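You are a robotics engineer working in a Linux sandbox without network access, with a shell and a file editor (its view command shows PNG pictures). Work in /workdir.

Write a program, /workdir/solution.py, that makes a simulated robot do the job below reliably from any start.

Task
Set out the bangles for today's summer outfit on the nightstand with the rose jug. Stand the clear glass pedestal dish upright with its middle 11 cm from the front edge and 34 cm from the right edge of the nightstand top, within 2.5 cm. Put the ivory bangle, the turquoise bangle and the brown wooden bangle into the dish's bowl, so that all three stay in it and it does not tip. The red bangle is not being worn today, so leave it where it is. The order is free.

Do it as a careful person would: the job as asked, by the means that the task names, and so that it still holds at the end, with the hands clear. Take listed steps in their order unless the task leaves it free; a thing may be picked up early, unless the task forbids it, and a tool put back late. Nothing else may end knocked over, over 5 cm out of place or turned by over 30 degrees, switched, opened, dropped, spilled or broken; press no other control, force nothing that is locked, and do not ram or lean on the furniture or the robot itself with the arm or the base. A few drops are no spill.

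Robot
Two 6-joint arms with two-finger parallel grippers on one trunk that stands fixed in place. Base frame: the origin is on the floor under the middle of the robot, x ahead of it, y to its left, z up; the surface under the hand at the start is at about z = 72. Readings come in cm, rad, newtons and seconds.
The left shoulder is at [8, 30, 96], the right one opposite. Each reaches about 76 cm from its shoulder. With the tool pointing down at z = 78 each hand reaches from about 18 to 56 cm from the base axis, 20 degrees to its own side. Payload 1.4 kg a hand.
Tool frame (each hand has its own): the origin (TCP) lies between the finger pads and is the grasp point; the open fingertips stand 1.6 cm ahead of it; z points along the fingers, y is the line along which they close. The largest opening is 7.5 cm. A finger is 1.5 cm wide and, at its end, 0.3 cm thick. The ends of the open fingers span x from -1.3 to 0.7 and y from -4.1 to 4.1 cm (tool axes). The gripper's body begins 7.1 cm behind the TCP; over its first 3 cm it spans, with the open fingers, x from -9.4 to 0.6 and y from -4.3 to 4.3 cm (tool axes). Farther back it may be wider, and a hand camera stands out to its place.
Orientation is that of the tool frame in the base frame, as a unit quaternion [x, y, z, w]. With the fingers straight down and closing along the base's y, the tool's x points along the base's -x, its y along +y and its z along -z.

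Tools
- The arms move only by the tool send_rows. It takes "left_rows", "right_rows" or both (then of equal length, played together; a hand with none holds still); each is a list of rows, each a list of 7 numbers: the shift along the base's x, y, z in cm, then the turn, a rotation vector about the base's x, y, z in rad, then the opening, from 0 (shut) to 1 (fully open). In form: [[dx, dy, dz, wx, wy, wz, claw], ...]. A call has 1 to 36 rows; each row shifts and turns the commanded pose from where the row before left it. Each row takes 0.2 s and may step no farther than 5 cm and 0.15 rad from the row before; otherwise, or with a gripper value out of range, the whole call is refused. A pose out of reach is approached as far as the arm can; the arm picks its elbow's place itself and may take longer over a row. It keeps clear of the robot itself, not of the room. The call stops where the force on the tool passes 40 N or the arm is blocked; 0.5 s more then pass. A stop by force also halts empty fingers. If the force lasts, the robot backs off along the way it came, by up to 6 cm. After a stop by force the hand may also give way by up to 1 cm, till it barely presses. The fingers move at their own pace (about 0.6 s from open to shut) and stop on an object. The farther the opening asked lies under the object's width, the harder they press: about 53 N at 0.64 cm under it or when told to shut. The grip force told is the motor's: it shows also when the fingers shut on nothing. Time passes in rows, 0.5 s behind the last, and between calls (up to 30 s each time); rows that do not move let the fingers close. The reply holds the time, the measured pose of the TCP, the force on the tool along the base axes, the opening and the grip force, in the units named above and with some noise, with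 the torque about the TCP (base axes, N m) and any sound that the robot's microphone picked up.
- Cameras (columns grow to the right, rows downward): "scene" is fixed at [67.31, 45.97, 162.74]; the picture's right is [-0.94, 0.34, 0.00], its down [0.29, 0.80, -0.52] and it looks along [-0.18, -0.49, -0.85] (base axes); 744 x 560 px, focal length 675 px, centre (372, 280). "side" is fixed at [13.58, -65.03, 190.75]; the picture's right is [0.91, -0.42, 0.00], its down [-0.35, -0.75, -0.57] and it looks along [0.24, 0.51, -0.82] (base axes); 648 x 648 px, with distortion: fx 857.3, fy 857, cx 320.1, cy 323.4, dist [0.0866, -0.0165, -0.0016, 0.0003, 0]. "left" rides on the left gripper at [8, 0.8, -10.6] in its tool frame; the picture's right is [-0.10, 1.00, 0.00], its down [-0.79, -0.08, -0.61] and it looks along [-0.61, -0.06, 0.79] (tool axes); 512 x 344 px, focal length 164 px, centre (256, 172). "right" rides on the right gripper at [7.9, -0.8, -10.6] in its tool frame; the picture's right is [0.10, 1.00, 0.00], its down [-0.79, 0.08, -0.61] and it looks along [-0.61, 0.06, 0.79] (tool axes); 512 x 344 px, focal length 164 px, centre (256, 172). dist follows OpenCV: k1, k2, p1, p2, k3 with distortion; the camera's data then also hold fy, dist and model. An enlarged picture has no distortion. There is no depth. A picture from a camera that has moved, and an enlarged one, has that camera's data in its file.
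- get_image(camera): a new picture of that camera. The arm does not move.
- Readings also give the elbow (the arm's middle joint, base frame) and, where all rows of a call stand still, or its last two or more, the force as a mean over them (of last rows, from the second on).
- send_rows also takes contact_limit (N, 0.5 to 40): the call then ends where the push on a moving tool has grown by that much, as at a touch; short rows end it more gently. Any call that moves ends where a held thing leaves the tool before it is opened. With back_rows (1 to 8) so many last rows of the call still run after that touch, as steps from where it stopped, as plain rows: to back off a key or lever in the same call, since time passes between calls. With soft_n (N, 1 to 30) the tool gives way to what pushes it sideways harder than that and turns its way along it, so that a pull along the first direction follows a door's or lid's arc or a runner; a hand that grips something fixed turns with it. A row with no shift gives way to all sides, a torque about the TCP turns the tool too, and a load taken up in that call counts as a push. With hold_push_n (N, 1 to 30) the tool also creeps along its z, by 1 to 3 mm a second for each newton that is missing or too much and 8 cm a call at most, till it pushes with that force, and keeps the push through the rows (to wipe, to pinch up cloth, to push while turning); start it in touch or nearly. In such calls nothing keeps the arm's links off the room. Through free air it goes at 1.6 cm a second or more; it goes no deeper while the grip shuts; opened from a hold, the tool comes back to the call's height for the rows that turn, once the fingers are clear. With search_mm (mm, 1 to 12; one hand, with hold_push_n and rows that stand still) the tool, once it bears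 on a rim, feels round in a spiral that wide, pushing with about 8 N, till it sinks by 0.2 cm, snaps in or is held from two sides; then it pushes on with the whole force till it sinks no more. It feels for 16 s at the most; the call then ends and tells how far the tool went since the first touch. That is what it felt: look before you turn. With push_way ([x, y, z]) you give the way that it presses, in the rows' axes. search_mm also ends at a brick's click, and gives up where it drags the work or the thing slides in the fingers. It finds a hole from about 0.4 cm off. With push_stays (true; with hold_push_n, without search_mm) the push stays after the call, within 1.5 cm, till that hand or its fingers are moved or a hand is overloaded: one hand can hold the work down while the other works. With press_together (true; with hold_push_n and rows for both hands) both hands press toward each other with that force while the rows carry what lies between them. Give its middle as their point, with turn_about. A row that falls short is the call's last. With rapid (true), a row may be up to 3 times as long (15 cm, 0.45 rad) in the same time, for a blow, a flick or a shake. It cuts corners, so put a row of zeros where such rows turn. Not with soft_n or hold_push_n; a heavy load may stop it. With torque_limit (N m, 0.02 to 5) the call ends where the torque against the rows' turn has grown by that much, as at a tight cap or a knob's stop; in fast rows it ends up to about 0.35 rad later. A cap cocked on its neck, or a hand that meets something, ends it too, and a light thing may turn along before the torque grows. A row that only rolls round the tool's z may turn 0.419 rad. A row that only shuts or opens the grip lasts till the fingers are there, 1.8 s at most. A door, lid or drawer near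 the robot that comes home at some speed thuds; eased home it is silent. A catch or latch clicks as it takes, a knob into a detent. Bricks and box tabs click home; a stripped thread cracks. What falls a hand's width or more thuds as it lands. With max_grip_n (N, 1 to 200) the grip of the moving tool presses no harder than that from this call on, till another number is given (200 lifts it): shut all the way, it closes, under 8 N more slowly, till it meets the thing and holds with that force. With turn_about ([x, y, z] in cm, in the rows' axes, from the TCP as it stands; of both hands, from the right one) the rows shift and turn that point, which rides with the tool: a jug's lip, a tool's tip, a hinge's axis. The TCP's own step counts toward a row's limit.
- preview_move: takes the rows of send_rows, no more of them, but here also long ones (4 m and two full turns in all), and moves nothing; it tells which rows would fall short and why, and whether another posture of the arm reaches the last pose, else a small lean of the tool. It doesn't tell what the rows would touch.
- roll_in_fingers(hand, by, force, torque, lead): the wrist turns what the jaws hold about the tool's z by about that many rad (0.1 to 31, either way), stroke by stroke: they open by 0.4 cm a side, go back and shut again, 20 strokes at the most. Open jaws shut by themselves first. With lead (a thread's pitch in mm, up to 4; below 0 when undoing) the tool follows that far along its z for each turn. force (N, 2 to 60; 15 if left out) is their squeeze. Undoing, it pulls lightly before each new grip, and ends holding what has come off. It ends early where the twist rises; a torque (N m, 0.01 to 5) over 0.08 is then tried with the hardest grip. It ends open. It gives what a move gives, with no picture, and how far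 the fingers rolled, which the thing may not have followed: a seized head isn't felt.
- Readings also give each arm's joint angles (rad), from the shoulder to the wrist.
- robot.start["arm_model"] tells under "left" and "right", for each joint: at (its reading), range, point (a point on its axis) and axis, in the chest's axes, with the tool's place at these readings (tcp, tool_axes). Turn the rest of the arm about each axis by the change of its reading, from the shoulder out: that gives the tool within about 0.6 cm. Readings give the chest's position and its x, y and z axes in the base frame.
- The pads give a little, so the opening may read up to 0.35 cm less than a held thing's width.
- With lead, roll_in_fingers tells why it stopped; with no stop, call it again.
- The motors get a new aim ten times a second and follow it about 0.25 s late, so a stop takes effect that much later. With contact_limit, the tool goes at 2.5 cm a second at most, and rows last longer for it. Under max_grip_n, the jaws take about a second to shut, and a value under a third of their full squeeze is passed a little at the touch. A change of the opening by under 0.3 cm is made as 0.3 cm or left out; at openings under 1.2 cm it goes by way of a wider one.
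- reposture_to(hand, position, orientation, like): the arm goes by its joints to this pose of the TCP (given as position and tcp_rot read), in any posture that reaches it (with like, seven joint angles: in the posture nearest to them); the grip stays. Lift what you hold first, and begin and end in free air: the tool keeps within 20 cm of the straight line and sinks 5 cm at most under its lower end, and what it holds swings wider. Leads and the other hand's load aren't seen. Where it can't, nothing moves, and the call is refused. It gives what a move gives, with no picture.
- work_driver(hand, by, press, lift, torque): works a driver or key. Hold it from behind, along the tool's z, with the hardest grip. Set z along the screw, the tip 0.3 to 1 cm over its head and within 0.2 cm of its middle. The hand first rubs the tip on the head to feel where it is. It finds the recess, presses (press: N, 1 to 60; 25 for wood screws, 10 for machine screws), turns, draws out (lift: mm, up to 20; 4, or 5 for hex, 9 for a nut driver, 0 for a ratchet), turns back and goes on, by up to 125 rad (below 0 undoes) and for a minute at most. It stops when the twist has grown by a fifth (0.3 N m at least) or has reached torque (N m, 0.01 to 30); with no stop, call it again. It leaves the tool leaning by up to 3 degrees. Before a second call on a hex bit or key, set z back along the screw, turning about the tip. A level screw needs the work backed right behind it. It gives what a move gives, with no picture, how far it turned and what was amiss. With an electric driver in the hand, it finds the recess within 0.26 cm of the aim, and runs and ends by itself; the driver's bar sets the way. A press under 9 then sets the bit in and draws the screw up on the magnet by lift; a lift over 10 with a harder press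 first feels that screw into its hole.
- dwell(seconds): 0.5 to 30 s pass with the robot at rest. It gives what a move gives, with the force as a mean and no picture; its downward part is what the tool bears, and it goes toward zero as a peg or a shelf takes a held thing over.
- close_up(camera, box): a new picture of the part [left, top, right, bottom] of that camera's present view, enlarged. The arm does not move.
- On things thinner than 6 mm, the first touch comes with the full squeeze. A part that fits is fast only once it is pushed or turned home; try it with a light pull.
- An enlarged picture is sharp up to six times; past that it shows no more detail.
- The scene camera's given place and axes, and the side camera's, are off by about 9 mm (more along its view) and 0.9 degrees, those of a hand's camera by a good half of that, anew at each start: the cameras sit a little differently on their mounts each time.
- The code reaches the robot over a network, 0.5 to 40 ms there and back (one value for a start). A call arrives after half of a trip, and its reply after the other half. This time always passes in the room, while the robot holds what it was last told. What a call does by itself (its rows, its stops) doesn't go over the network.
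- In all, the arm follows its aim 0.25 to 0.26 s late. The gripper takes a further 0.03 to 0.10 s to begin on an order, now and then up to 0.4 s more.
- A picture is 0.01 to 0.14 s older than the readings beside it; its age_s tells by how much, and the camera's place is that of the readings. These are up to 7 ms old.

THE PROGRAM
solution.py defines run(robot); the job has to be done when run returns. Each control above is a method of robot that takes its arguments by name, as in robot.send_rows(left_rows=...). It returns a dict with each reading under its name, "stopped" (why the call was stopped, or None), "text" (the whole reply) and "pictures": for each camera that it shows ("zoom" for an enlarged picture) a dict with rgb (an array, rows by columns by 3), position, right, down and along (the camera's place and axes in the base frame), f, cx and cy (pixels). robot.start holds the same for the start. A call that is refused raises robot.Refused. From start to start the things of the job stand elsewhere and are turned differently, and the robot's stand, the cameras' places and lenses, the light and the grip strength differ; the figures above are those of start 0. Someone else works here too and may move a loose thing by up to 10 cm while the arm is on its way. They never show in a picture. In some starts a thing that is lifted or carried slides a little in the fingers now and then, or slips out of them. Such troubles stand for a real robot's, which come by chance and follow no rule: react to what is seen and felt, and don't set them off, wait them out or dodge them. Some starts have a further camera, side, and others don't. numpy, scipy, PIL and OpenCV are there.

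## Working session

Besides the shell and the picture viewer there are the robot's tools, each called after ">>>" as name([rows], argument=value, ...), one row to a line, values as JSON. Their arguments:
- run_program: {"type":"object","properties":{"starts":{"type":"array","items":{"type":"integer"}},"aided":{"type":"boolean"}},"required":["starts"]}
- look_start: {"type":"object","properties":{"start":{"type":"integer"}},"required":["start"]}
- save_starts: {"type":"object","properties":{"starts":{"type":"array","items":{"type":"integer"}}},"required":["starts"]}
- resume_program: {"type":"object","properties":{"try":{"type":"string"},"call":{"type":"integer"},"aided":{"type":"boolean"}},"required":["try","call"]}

Start 0 reads:
clock: 0.0
left_position: [39.81, 30.41, 88.59]
left_tcp_rot: [0.0, 1.0, 0.006, 0.003]
left_wrist_force: [0.0, 0.9, 0.3]
left_ft_torque: [0.04, -0.02, -0.03]
left_finger_gap: 7.51
left_grip_force: 0.0
left_joint angles: [-0.005, 0.466, 0.0, 1.625, 1.045, 1.583, -0.005]
left_elbow: [19.79, 30.09, 119.6]
right_position: [39.73, -29.96, 88.46]
right_tcp_rot: [-0.005, 1.0, -0.003, 0.001]
right_wrist_force: [-0.7, -0.2, 0.2]
right_ft_torque: [0.0, 0.01, -0.01]
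right_finger_gap: 7.51
right_grip_force: 0.0
right_joint angles: [0.005, 0.468, 0.0, 1.628, 1.044, 1.576, -0.003]
right_elbow: [19.9, -29.89, 119.6]
chest position: [0.01, 0.02, 96.0]
chest axes: [[1.0, 0.0, 0.0], [0.0, 1.0, 0.0], [0.0, 0.0, 1.0]]
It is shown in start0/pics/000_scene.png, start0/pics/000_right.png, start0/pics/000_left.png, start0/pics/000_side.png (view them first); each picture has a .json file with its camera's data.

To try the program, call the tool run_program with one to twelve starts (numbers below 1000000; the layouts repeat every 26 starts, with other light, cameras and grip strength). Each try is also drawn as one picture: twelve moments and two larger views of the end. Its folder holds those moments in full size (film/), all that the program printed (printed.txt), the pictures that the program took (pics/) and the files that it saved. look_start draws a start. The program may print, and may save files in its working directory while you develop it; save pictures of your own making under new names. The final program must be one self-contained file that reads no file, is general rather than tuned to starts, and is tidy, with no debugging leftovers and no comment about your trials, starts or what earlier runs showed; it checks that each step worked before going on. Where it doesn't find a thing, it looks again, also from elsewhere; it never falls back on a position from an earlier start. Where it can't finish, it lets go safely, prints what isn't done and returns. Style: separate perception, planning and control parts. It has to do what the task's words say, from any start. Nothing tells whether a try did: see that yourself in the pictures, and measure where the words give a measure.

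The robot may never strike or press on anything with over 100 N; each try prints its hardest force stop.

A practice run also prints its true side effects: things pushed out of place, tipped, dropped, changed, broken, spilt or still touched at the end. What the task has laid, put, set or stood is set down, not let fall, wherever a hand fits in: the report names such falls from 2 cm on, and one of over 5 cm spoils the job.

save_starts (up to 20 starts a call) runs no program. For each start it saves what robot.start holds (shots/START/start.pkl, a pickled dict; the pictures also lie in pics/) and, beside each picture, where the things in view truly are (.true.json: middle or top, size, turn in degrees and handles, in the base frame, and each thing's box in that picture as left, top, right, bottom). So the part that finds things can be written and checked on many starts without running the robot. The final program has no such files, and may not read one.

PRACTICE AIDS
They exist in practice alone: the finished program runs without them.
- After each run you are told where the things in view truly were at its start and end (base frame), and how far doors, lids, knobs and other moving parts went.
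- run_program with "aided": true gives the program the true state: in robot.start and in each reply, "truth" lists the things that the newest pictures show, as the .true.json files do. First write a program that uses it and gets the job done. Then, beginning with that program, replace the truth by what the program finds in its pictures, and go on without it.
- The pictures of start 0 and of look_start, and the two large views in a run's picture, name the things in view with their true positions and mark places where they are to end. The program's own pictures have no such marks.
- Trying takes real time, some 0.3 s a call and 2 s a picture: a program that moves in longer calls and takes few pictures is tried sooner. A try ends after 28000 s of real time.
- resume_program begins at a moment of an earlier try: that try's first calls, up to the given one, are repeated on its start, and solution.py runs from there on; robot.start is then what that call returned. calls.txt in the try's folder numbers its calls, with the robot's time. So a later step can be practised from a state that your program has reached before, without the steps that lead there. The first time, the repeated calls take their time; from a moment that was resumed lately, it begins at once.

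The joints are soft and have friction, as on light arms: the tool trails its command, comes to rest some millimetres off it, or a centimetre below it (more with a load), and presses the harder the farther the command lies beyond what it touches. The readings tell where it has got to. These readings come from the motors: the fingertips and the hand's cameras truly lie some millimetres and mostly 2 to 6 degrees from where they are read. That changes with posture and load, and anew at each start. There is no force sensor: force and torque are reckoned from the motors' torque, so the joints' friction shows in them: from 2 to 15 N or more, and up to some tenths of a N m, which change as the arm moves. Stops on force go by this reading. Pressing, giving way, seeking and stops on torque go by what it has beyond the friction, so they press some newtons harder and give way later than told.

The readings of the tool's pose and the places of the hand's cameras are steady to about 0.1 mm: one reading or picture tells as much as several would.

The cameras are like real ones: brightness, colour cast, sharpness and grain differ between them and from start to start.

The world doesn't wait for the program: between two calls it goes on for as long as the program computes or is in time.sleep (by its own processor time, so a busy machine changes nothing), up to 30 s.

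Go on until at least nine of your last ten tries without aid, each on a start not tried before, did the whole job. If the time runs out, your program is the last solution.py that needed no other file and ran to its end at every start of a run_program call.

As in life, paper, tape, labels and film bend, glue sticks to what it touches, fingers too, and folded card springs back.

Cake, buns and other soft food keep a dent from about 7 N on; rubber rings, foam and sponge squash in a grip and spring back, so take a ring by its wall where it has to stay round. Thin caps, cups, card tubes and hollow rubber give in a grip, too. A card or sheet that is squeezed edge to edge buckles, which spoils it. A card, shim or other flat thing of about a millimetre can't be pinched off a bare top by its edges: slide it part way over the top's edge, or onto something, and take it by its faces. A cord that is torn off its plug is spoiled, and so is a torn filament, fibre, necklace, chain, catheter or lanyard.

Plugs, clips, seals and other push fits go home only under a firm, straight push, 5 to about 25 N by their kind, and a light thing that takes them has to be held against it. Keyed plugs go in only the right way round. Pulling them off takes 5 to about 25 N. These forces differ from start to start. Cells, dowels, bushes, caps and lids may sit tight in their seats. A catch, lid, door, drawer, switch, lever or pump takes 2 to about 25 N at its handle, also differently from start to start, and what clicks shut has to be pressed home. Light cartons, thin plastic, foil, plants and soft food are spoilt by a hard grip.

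```bash
cd /workdir; ls -laR . | head -50; cat start0/pics/*.json; nproc; python3 -c "import cv2, scipy, numpy; print(cv2.__version__, scipy.__version__, numpy.__version__)"; pip list 2>/dev/null
```

```text
.:
total 16
drwxr-xr-x  4 agent agent 4096 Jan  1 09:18 .
drwxr-xr-x 22 root  root  4096 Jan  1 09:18 ..
drwxr-xr-x  2 agent agent 4096 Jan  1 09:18 pics
drwxr-xr-x  3 agent agent 4096 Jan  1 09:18 start0

./pics:
total 8
drwxr-xr-x 2 agent agent 4096 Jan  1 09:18 .
drwxr-xr-x 4 agent agent 4096 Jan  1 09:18 ..

./start0:
total 12
drwxr-xr-x 3 agent agent 4096 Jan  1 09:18 .
drwxr-xr-x 4 agent agent 4096 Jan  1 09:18 ..
drwxr-xr-x 2 agent agent 4096 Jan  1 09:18 pics

./start0/pics:
total 1956
drwxr-xr-x 2 agent agent   4096 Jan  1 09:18 .
drwxr-xr-x 3 agent agent   4096 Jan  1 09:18 ..
-rw-r--r-- 1 agent agent    196 Jan  1  1970 000_left.json
-rw-r--r-- 1 agent agent 257927 Jan  1  1970 000_left.png
-rw-r--r-- 1 agent agent    196 Jan  1  1970 000_right.json
-rw-r--r-- 1 agent agent 322899 Jan  1  1970 000_right.png
-rw-r--r-- 1 agent agent    196 Jan  1  1970 000_scene.json
-rw-r--r-- 1 agent agent 737077 Jan  1  1970 000_scene.png
-rw-r--r-- 1 agent agent    274 Jan  1  1970 000_side.json
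-rw-r--r-- 1 agent agent 655759 Jan  1  1970 000_side.png
{"position": [31.75, 31.13, 99.26], "right": [0.0967, 0.9952, 0.0125], "down": [0.7838, -0.0838, 0.6152], "along": [0.6133, -0.0497, -0.7883], "f": 164.3, "cx": 256.0, "cy": 172.0, "age_s": 0.084}{"position": [31.82, -30.8, 99.08], "right": [-0.1064, 0.9943, -0.0057], "down": [0.7854, 0.0876, 0.6127], "along": [0.6097, 0.0607, -0.7903], "f": 164.3, "cx": 256.0, "cy": 172.0, "age_s": 0.091}{"position": [67.31, 45.97, 162.74], "right": [-0.9421, 0.3354, 0.0], "down": [0.2861, 0.8035, -0.5221], "along": [-0.1751, -0.4918, -0.8529], "f": 675.4, "cx": 372.0, "cy": 280.0, "age_s": 0.066}{"position": [13.58, -65.03, 190.75], "right": [0.9067, -0.4218, 0.0], "down": [-0.3475, -0.7471, -0.5666], "along": [0.239, 0.5138, -0.824], "f": 857.3, "cx": 320.1, "cy": 323.4, "fy": 857.0, "dist": [0.0866, -0.0165, -0.0016, 0.0003, 0], "model": "radial", "age_s": 0.095}2
4.12.0 1.16.1 2.3.5
```

View /workdir/start0/pics/000_scene.png

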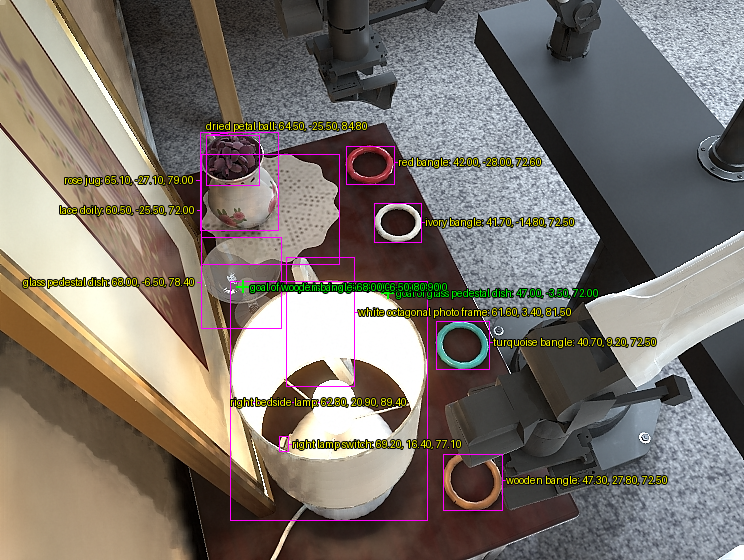

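View /workdir/start0/pics/000_side.png

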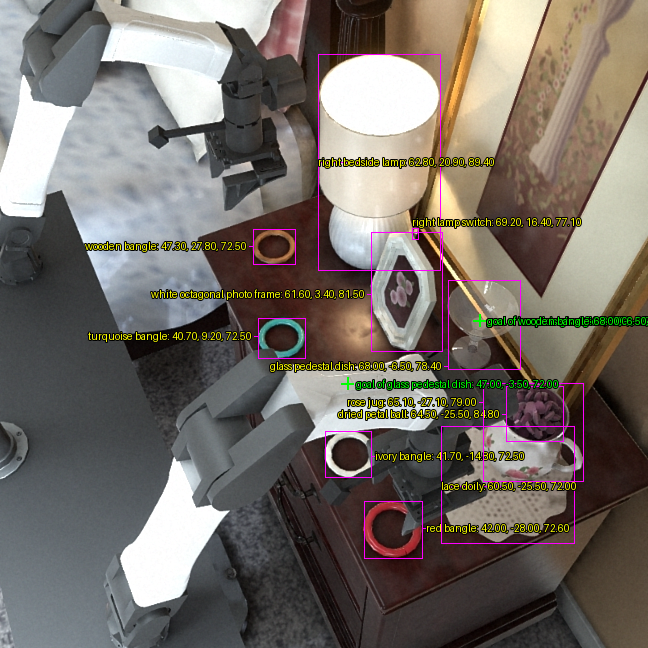

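View /workdir/start0/pics/000_left.png

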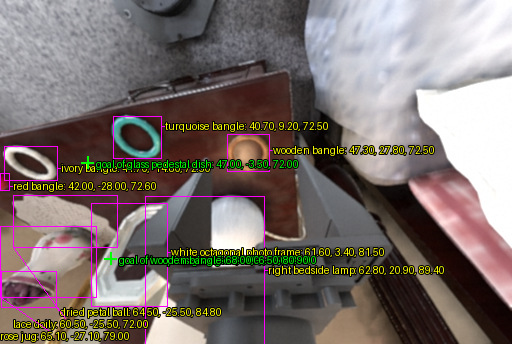

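View /workdir/start0/pics/000_right.png

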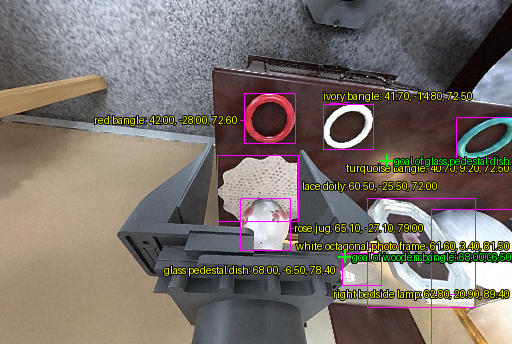

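>>> save_starts(starts=[0,1,2,3,4,5,6,7,8,9,10,11,12,13,14,15,16,17,18,19])

```text
shots/0: start.pkl, pics/000_scene.true.json, pics/000_right.true.json, pics/000_left.true.json, pics/000_side.true.json
shots/1: start.pkl, pics/000_scene.true.json, pics/000_right.true.json, pics/000_left.true.json, pics/000_side.true.json
shots/2: start.pkl, pics/000_scene.true.json, pics/000_right.true.json, pics/000_left.true.json, pics/000_side.true.json
shots/3: start.pkl, pics/000_scene.true.json, pics/000_right.true.json, pics/000_left.true.json, pics/000_side.true.json
shots/4: start.pkl, pics/000_scene.true.json, pics/000_right.true.json, pics/000_left.true.json, pics/000_side.true.json
shots/5: start.pkl, pics/000_scene.true.json, pics/000_right.true.json, pics/000_left.true.json, pics/000_side.true.json
shots/6: start.pkl, pics/000_scene.true.json, pics/000_right.true.json, pics/000_left.true.json, pics/000_side.true.json
shots/7: start.pkl, pics/000_scene.true.json, pics/000_right.true.json, pics/000_left.true.json, pics/000_side.true.json
shots/8: start.pkl, pics/000_scene.true.json, pics/000_right.true.json, pics/000_left.true.json, pics/000_side.true.json
shots/9: start.pkl, pics/000_scene.true.json, pics/000_right.true.json, pics/000_left.true.json, pics/000_side.true.json
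shots/10: start.pkl, pics/000_scene.true.json, pics/000_right.true.json, pics/000_left.true.json, pics/000_side.true.json
shots/11: start.pkl, pics/000_scene.true.json, pics/000_right.true.json, pics/000_left.true.json, pics/000_side.true.json
shots/12: start.pkl, pics/000_scene.true.json, pics/000_right.true.json, pics/000_left.true.json, pics/000_side.true.json
shots/13: start.pkl, pics/000_scene.true.json, pics/000_right.true.json, pics/000_left.true.json, pics/000_side.true.json
shots/14: start.pkl, pics/000_scene.true.json, pics/000_right.true.json, pics/000_left.true.json, pics/000_side.true.json
shots/15: start.pkl, pics/000_scene.true.json, pics/000_right.true.json, pics/000_left.true.json, pics/000_side.true.json
shots/16: start.pkl, pics/000_scene.true.json, pics/000_right.true.json, pics/000_left.true.json, pics/000_side.true.json
shots/17: start.pkl, pics/000_scene.true.json, pics/000_right.true.json, pics/000_left.true.json, pics/000_side.true.json
shots/18: start.pkl, pics/000_scene.true.json, pics/000_right.true.json, pics/000_left.true.json, pics/000_side.true.json
shots/19: start.pkl, pics/000_scene.true.json, pics/000_right.true.json, pics/000_left.true.json, pics/000_side.true.json
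```

```bash
cd /workdir; ls -R shots/0 shots/1; cat shots/0/pics/000_scene.true.json; echo; python3 -c "
import pickle, pprint
s=pickle.load(open('shots/0/start.pkl','rb'))
for k,v in s.items():
    if k=='pictures':
        for c,p in v.items(): print(c,{a:(b.shape if a=='rgb' else b) for a,b in p.items()})
    else: print(k, repr(v))
"
```

```text
shots/0:
pics
start.pkl

shots/0/pics:
000_left.json
000_left.png
000_left.true.json
000_right.json
000_right.png
000_right.true.json
000_scene.json
000_scene.png
000_scene.true.json
000_side.json
000_side.png
000_side.true.json

shots/1:
pics
start.pkl

shots/1/pics:
000_left.json
000_left.png
000_left.true.json
000_right.json
000_right.png
000_right.true.json
000_scene.json
000_scene.png
000_scene.true.json
000_side.json
000_side.png
000_side.true.json
{"time_s": 0.0, "things": [{"name": "glass pedestal dish", "centre": [68.0, -6.5, 78.4], "size": [10.8, 10.5, 12.9], "yaw": -90.0, "tilt": 0, "foot_top_z": [72.0, 84.9], "box": [201, 237, 281, 328]}, {"name": "right nightstand top", "top": [45.0, -0.5, 72.0], "size": [66.0, 15.0], "yaw": -90.0}, {"name": "ivory bangle", "centre": [41.7, -14.8, 72.5], "size": [8.1, 8.1, 1.4], "yaw": 10.0, "tilt": 0, "foot_top_z": [71.8, 73.2], "box": [374, 203, 421, 242]}, {"name": "glass compote", "top": [68.0, -6.5, 80.9], "size": [3.3, 3.3], "yaw": -90.0}, {"name": "turquoise bangle", "centre": [40.7, 9.2, 72.5], "size": [8.1, 8.1, 1.4], "yaw": 176.0, "tilt": 0, "foot_top_z": [71.8, 73.2], "box": [436, 321, 489, 369]}, {"name": "wooden bangle", "centre": [47.3, 27.8, 72.5], "size": [8.1, 8.1, 1.4], "yaw": 30.0, "tilt": 0, "foot_top_z": [71.8, 73.2], "box": [443, 454, 502, 510]}, {"name": "red bangle", "centre": [42.0, -28.0, 72.6], "size": [8.8, 8.8, 1.7], "yaw": -90.0, "tilt": 0, "foot_top_z":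 [71.8, 73.4], "box": [346, 146, 394, 184]}, {"name": "dried petal ball", "centre": [64.5, -25.5, 84.8], "size": [7.2, 7.2, 7.2], "yaw": -90.0, "tilt": 0, "foot_top_z": [81.2, 88.4], "box": [206, 135, 259, 185]}, {"name": "right bedside lamp", "centre": [62.8, 20.9, 89.4], "size": [17.5, 17.5, 34.8], "yaw": -90.0, "tilt": 0, "foot_top_z": [72.0, 106.8], "box": [230, 281, 427, 520]}, {"name": "lace doily", "centre": [60.5, -25.5, 72.0], "corners": [[72.3, -25.5, 72.1], [60.5, -13.7, 72.1], [48.7, -25.5, 72.1], [60.5, -37.3, 72.1]], "top_z": 72.2, "own_corners": [[55.0, -15.2, 72.1], [50.2, -31.0, 72.1], [70.8, -31.0, 72.1], [70.9, -20.0, 72.1]], "lies_open": 1.0, "box": [201, 154, 339, 264]}, {"name": "rose jug", "centre": [65.1, -27.1, 79.0], "size": [14.6, 10.9, 13.9], "yaw": -70.0, "tilt": 0, "foot_top_z": [72.0, 86.0], "box": [200, 132, 278, 230]}, {"name": "white octagonal photo frame", "centre": [61.6, 3.4, 81.5], "size": [14.5, 9.8, 18.9], "yaw": -93.0, "tilt": 0, "foot_top_z": [72.0, 90.9], "box": [286, 257, 354, 386]}, {"name": "right lamp switch", "centre": [69.2, 16.4, 77.1], "moves": "turns", "axis": [0.57, 0.82, 0.0], "pivot": [69.0, 16.5, 77.1], "now": 12.0, "shut_open": [-12.0, 12.0], "box": [279, 436, 288, 451]}]}
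stopped None
text 'clock: 0.0\nleft_position: [39.81, 30.41, 88.59]\nleft_tcp_rot: [0.0, 1.0, 0.006, 0.003]\nleft_wrist_force: [0.0, 0.9, 0.3]\nleft_ft_torque: [0.04, -0.02, -0.03]\nleft_finger_gap: 7.51\nleft_grip_force: 0.0\nleft_joint angles: [-0.005, 0.466, 0.0, 1.625, 1.045, 1.583, -0.005]\nleft_elbow: [19.79, 30.09, 119.6]\nright_position: [39.73, -29.96, 88.46]\nright_tcp_rot: [-0.005, 1.0, -0.003, 0.001]\nright_wrist_force: [-0.7, -0.2, 0.2]\nright_ft_torque: [0.0, 0.01, -0.01]\nright_finger_gap: 7.51\nright_grip_force: 0.0\nright_joint angles: [0.005, 0.468, 0.0, 1.628, 1.044, 1.576, -0.003]\nright_elbow: [19.9, -29.89, 119.6]\nchest position: [0.01, 0.02, 96.0]\nchest axes: [[1.0, 0.0, 0.0], [0.0, 1.0, 0.0], [0.0, 0.0, 1.0]]'
clock 0.0
left_position [39.81, 30.41, 88.59]
left_tcp_rot [0.0, 1.0, 0.006, 0.003]
left_wrist_force [0.0, 0.9, 0.3]
left_ft_torque [0.04, -0.02, -0.03]
left_finger_gap 7.51
left_grip_force 0.0
left_joint angles [-0.005, 0.466, 0.0, 1.625, 1.045, 1.583, -0.005]
left_elbow [19.79, 30.09, 119.6]
right_position [39.73, -29.96, 88.46]
right_tcp_rot [-0.005, 1.0, -0.003, 0.001]
right_wrist_force [-0.7, -0.2, 0.2]
right_ft_torque [0.0, 0.01, -0.01]
right_finger_gap 7.51
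right_grip_force 0.0
right_joint angles [0.005, 0.468, 0.0, 1.628, 1.044, 1.576, -0.003]
right_elbow [19.9, -29.89, 119.6]
chest position [0.01, 0.02, 96.0]
chest axes [[1.0, 0.0, 0.0], [0.0, 1.0, 0.0], [0.0, 0.0, 1.0]]
scene {'position': array([ 67.31,  45.97, 162.74]), 'right': array([-0.9421,  0.3354,  0.    ]), 'down': array([ 0.2861,  0.8035, -0.5221]), 'along': array([-0.1751, -0.4918, -0.8529]), 'f': 675.4, 'cx': 372.0, 'cy': 280.0, 'age_s': 0.066, 'rgb': (560, 744, 3)}
right {'position': array([ 31.82, -30.8 ,  99.08]), 'right': array([-0.1064,  0.9943, -0.0057]), 'down': array([0.7854, 0.0876, 0.6127]), 'along': array([ 0.6097,  0.0607, -0.7903]), 'f': 164.3, 'cx': 256.0, 'cy': 172.0, 'age_s': 0.091, 'rgb': (344, 512, 3)}
left {'position': array([31.75, 31.13, 99.26]), 'right': array([0.0967, 0.9952, 0.0125]), 'down': array([ 0.7838, -0.0838,  0.6152]), 'along': array([ 0.6133, -0.0497, -0.7883]), 'f': 164.3, 'cx': 256.0, 'cy': 172.0, 'age_s': 0.084, 'rgb': (344, 512, 3)}
side {'position': array([ 13.58, -65.03, 190.75]), 'right': array([ 0.9067, -0.4218,  0.    ]), 'down': array([-0.3475, -0.7471, -0.5666]), 'along': array([ 0.239 ,  0.5138, -0.824 ]), 'f': 857.3, 'cx': 320.1, 'cy': 323.4, 'fy': 857.0, 'dist': array([ 0.0866, -0.0165, -0.0016,  0.0003,  0.    ]), 'model': 'radial', 'age_s': 0.095, 'rgb': (648, 648, 3)}
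arm_model {'left': {'at': [-0.00541, 0.4653, 0.0, 1.62543, 1.04598, 1.58301, -0.00559], 'range': [[-2.58309, 3.01942], [-1.53589, 2.05949], [0.0, 0.0], [0.03491, 3.05433], [-1.53589, 1.53589], [0.03491, 3.10669], [-2.05949, 2.05949]], 'point': [[6.0, 30.0, -4.09], [8.0, 30.01, 0.0], [8.0, 30.01, 0.0], [19.84, 30.07, 23.59], [44.09, 30.2, 16.63], [48.07, 30.22, 9.25], [44.14, 30.25, 5.7]], 'axis': [[0.0, 0.0, -1.0], [-0.0053, 1.0, 0.0], [0.0, 0.0, 0.0], [-0.0053, 1.0, 0.0], [-0.0053, 1.0, 0.0], [1.0, 0.0053, 0.0051], [-0.005, -0.0122, 0.9999]], 'slides': [False, False, False, False, False, False, False], 'tcp': [39.81, 30.41, -7.42], 'tool_axes': [[-1.0, 0.0003, -0.005], [0.0002, 0.9999, 0.0122], [0.005, 0.0122, -0.9999]]}, 'right': {'at': [0.00471, 0.46775, 0.0, 1.62804, 1.04423, 1.57621, -0.00332], 'range': [[-2.58309, 3.01942], [-1.53589, 2.05949], [0.0, 0.0], [0.03491, 3.05433], [-1.53589, 1.53589], [0.03491, 3.10669], [-2.05949, 2.05949]], 'point': [[6.0, -30.0, -4.09], [8.0, -29.99, 0.0], [8.0, -29.99, 0.0], [19.9, -29.93, 23.56], [44.11, -29.82, 16.48], [48.07, -29.8, 9.08], [44.13, -29.84, 5.55]], 'axis': [[0.0, 0.0, 1.0], [-0.0047, 1.0, 0.0], [0.0, 0.0, 0.0], [-0.0047, 1.0, 0.0], [-0.0047, 1.0, 0.0], [-1.0, -0.0047, -0.0016], [0.0016, -0.0054, -1.0]], 'slides': [False, False, False, False, False, False, False], 'tcp': [39.75, -29.95, -7.56], 'tool_axes': [[-1.0, -0.0081, -0.0015], [-0.0081, 1.0, -0.0054], [0.0016, -0.0054, -1.0]]}}
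```

>>> save_starts(starts=[20,21,22,23,24,25,26,27,28,29,30,31,32,33,34,35,36,37,38,39])

```text
shots/20: start.pkl, pics/000_scene.true.json, pics/000_right.true.json, pics/000_left.true.json, pics/000_side.true.json
shots/21: start.pkl, pics/000_scene.true.json, pics/000_right.true.json, pics/000_left.true.json, pics/000_side.true.json
shots/22: start.pkl, pics/000_scene.true.json, pics/000_right.true.json, pics/000_left.true.json, pics/000_side.true.json
shots/23: start.pkl, pics/000_scene.true.json, pics/000_right.true.json, pics/000_left.true.json, pics/000_side.true.json
shots/24: start.pkl, pics/000_scene.true.json, pics/000_right.true.json, pics/000_left.true.json, pics/000_side.true.json
shots/25: start.pkl, pics/000_scene.true.json, pics/000_right.true.json, pics/000_left.true.json, pics/000_side.true.json
shots/26: start.pkl, pics/000_scene.true.json, pics/000_right.true.json, pics/000_left.true.json, pics/000_side.true.json
shots/27: start.pkl, pics/000_scene.true.json, pics/000_right.true.json, pics/000_left.true.json, pics/000_side.true.json
shots/28: start.pkl, pics/000_scene.true.json, pics/000_right.true.json, pics/000_left.true.json, pics/000_side.true.json
shots/29: start.pkl, pics/000_scene.true.json, pics/000_right.true.json, pics/000_left.true.json, pics/000_side.true.json
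shots/30: start.pkl, pics/000_scene.true.json, pics/000_right.true.json, pics/000_left.true.json, pics/000_side.true.json
shots/31: start.pkl, pics/000_scene.true.json, pics/000_right.true.json, pics/000_left.true.json, pics/000_side.true.json
shots/32: start.pkl, pics/000_scene.true.json, pics/000_right.true.json, pics/000_left.true.json, pics/000_side.true.json
shots/33: start.pkl, pics/000_scene.true.json, pics/000_right.true.json, pics/000_left.true.json, pics/000_side.true.json
shots/34: start.pkl, pics/000_scene.true.json, pics/000_right.true.json, pics/000_left.true.json, pics/000_side.true.json
shots/35: start.pkl, pics/000_scene.true.json, pics/000_right.true.json, pics/000_left.true.json, pics/000_side.true.json
shots/36: start.pkl, pics/000_scene.true.json, pics/000_right.true.json, pics/000_left.true.json, pics/000_side.true.json
shots/37: start.pkl, pics/000_scene.true.json, pics/000_right.true.json, pics/000_left.true.json, pics/000_side.true.json
shots/38: start.pkl, pics/000_scene.true.json, pics/000_right.true.json, pics/000_left.true.json, pics/000_side.true.json
shots/39: start.pkl, pics/000_scene.true.json, pics/000_right.true.json, pics/000_left.true.json, pics/000_side.true.json
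```

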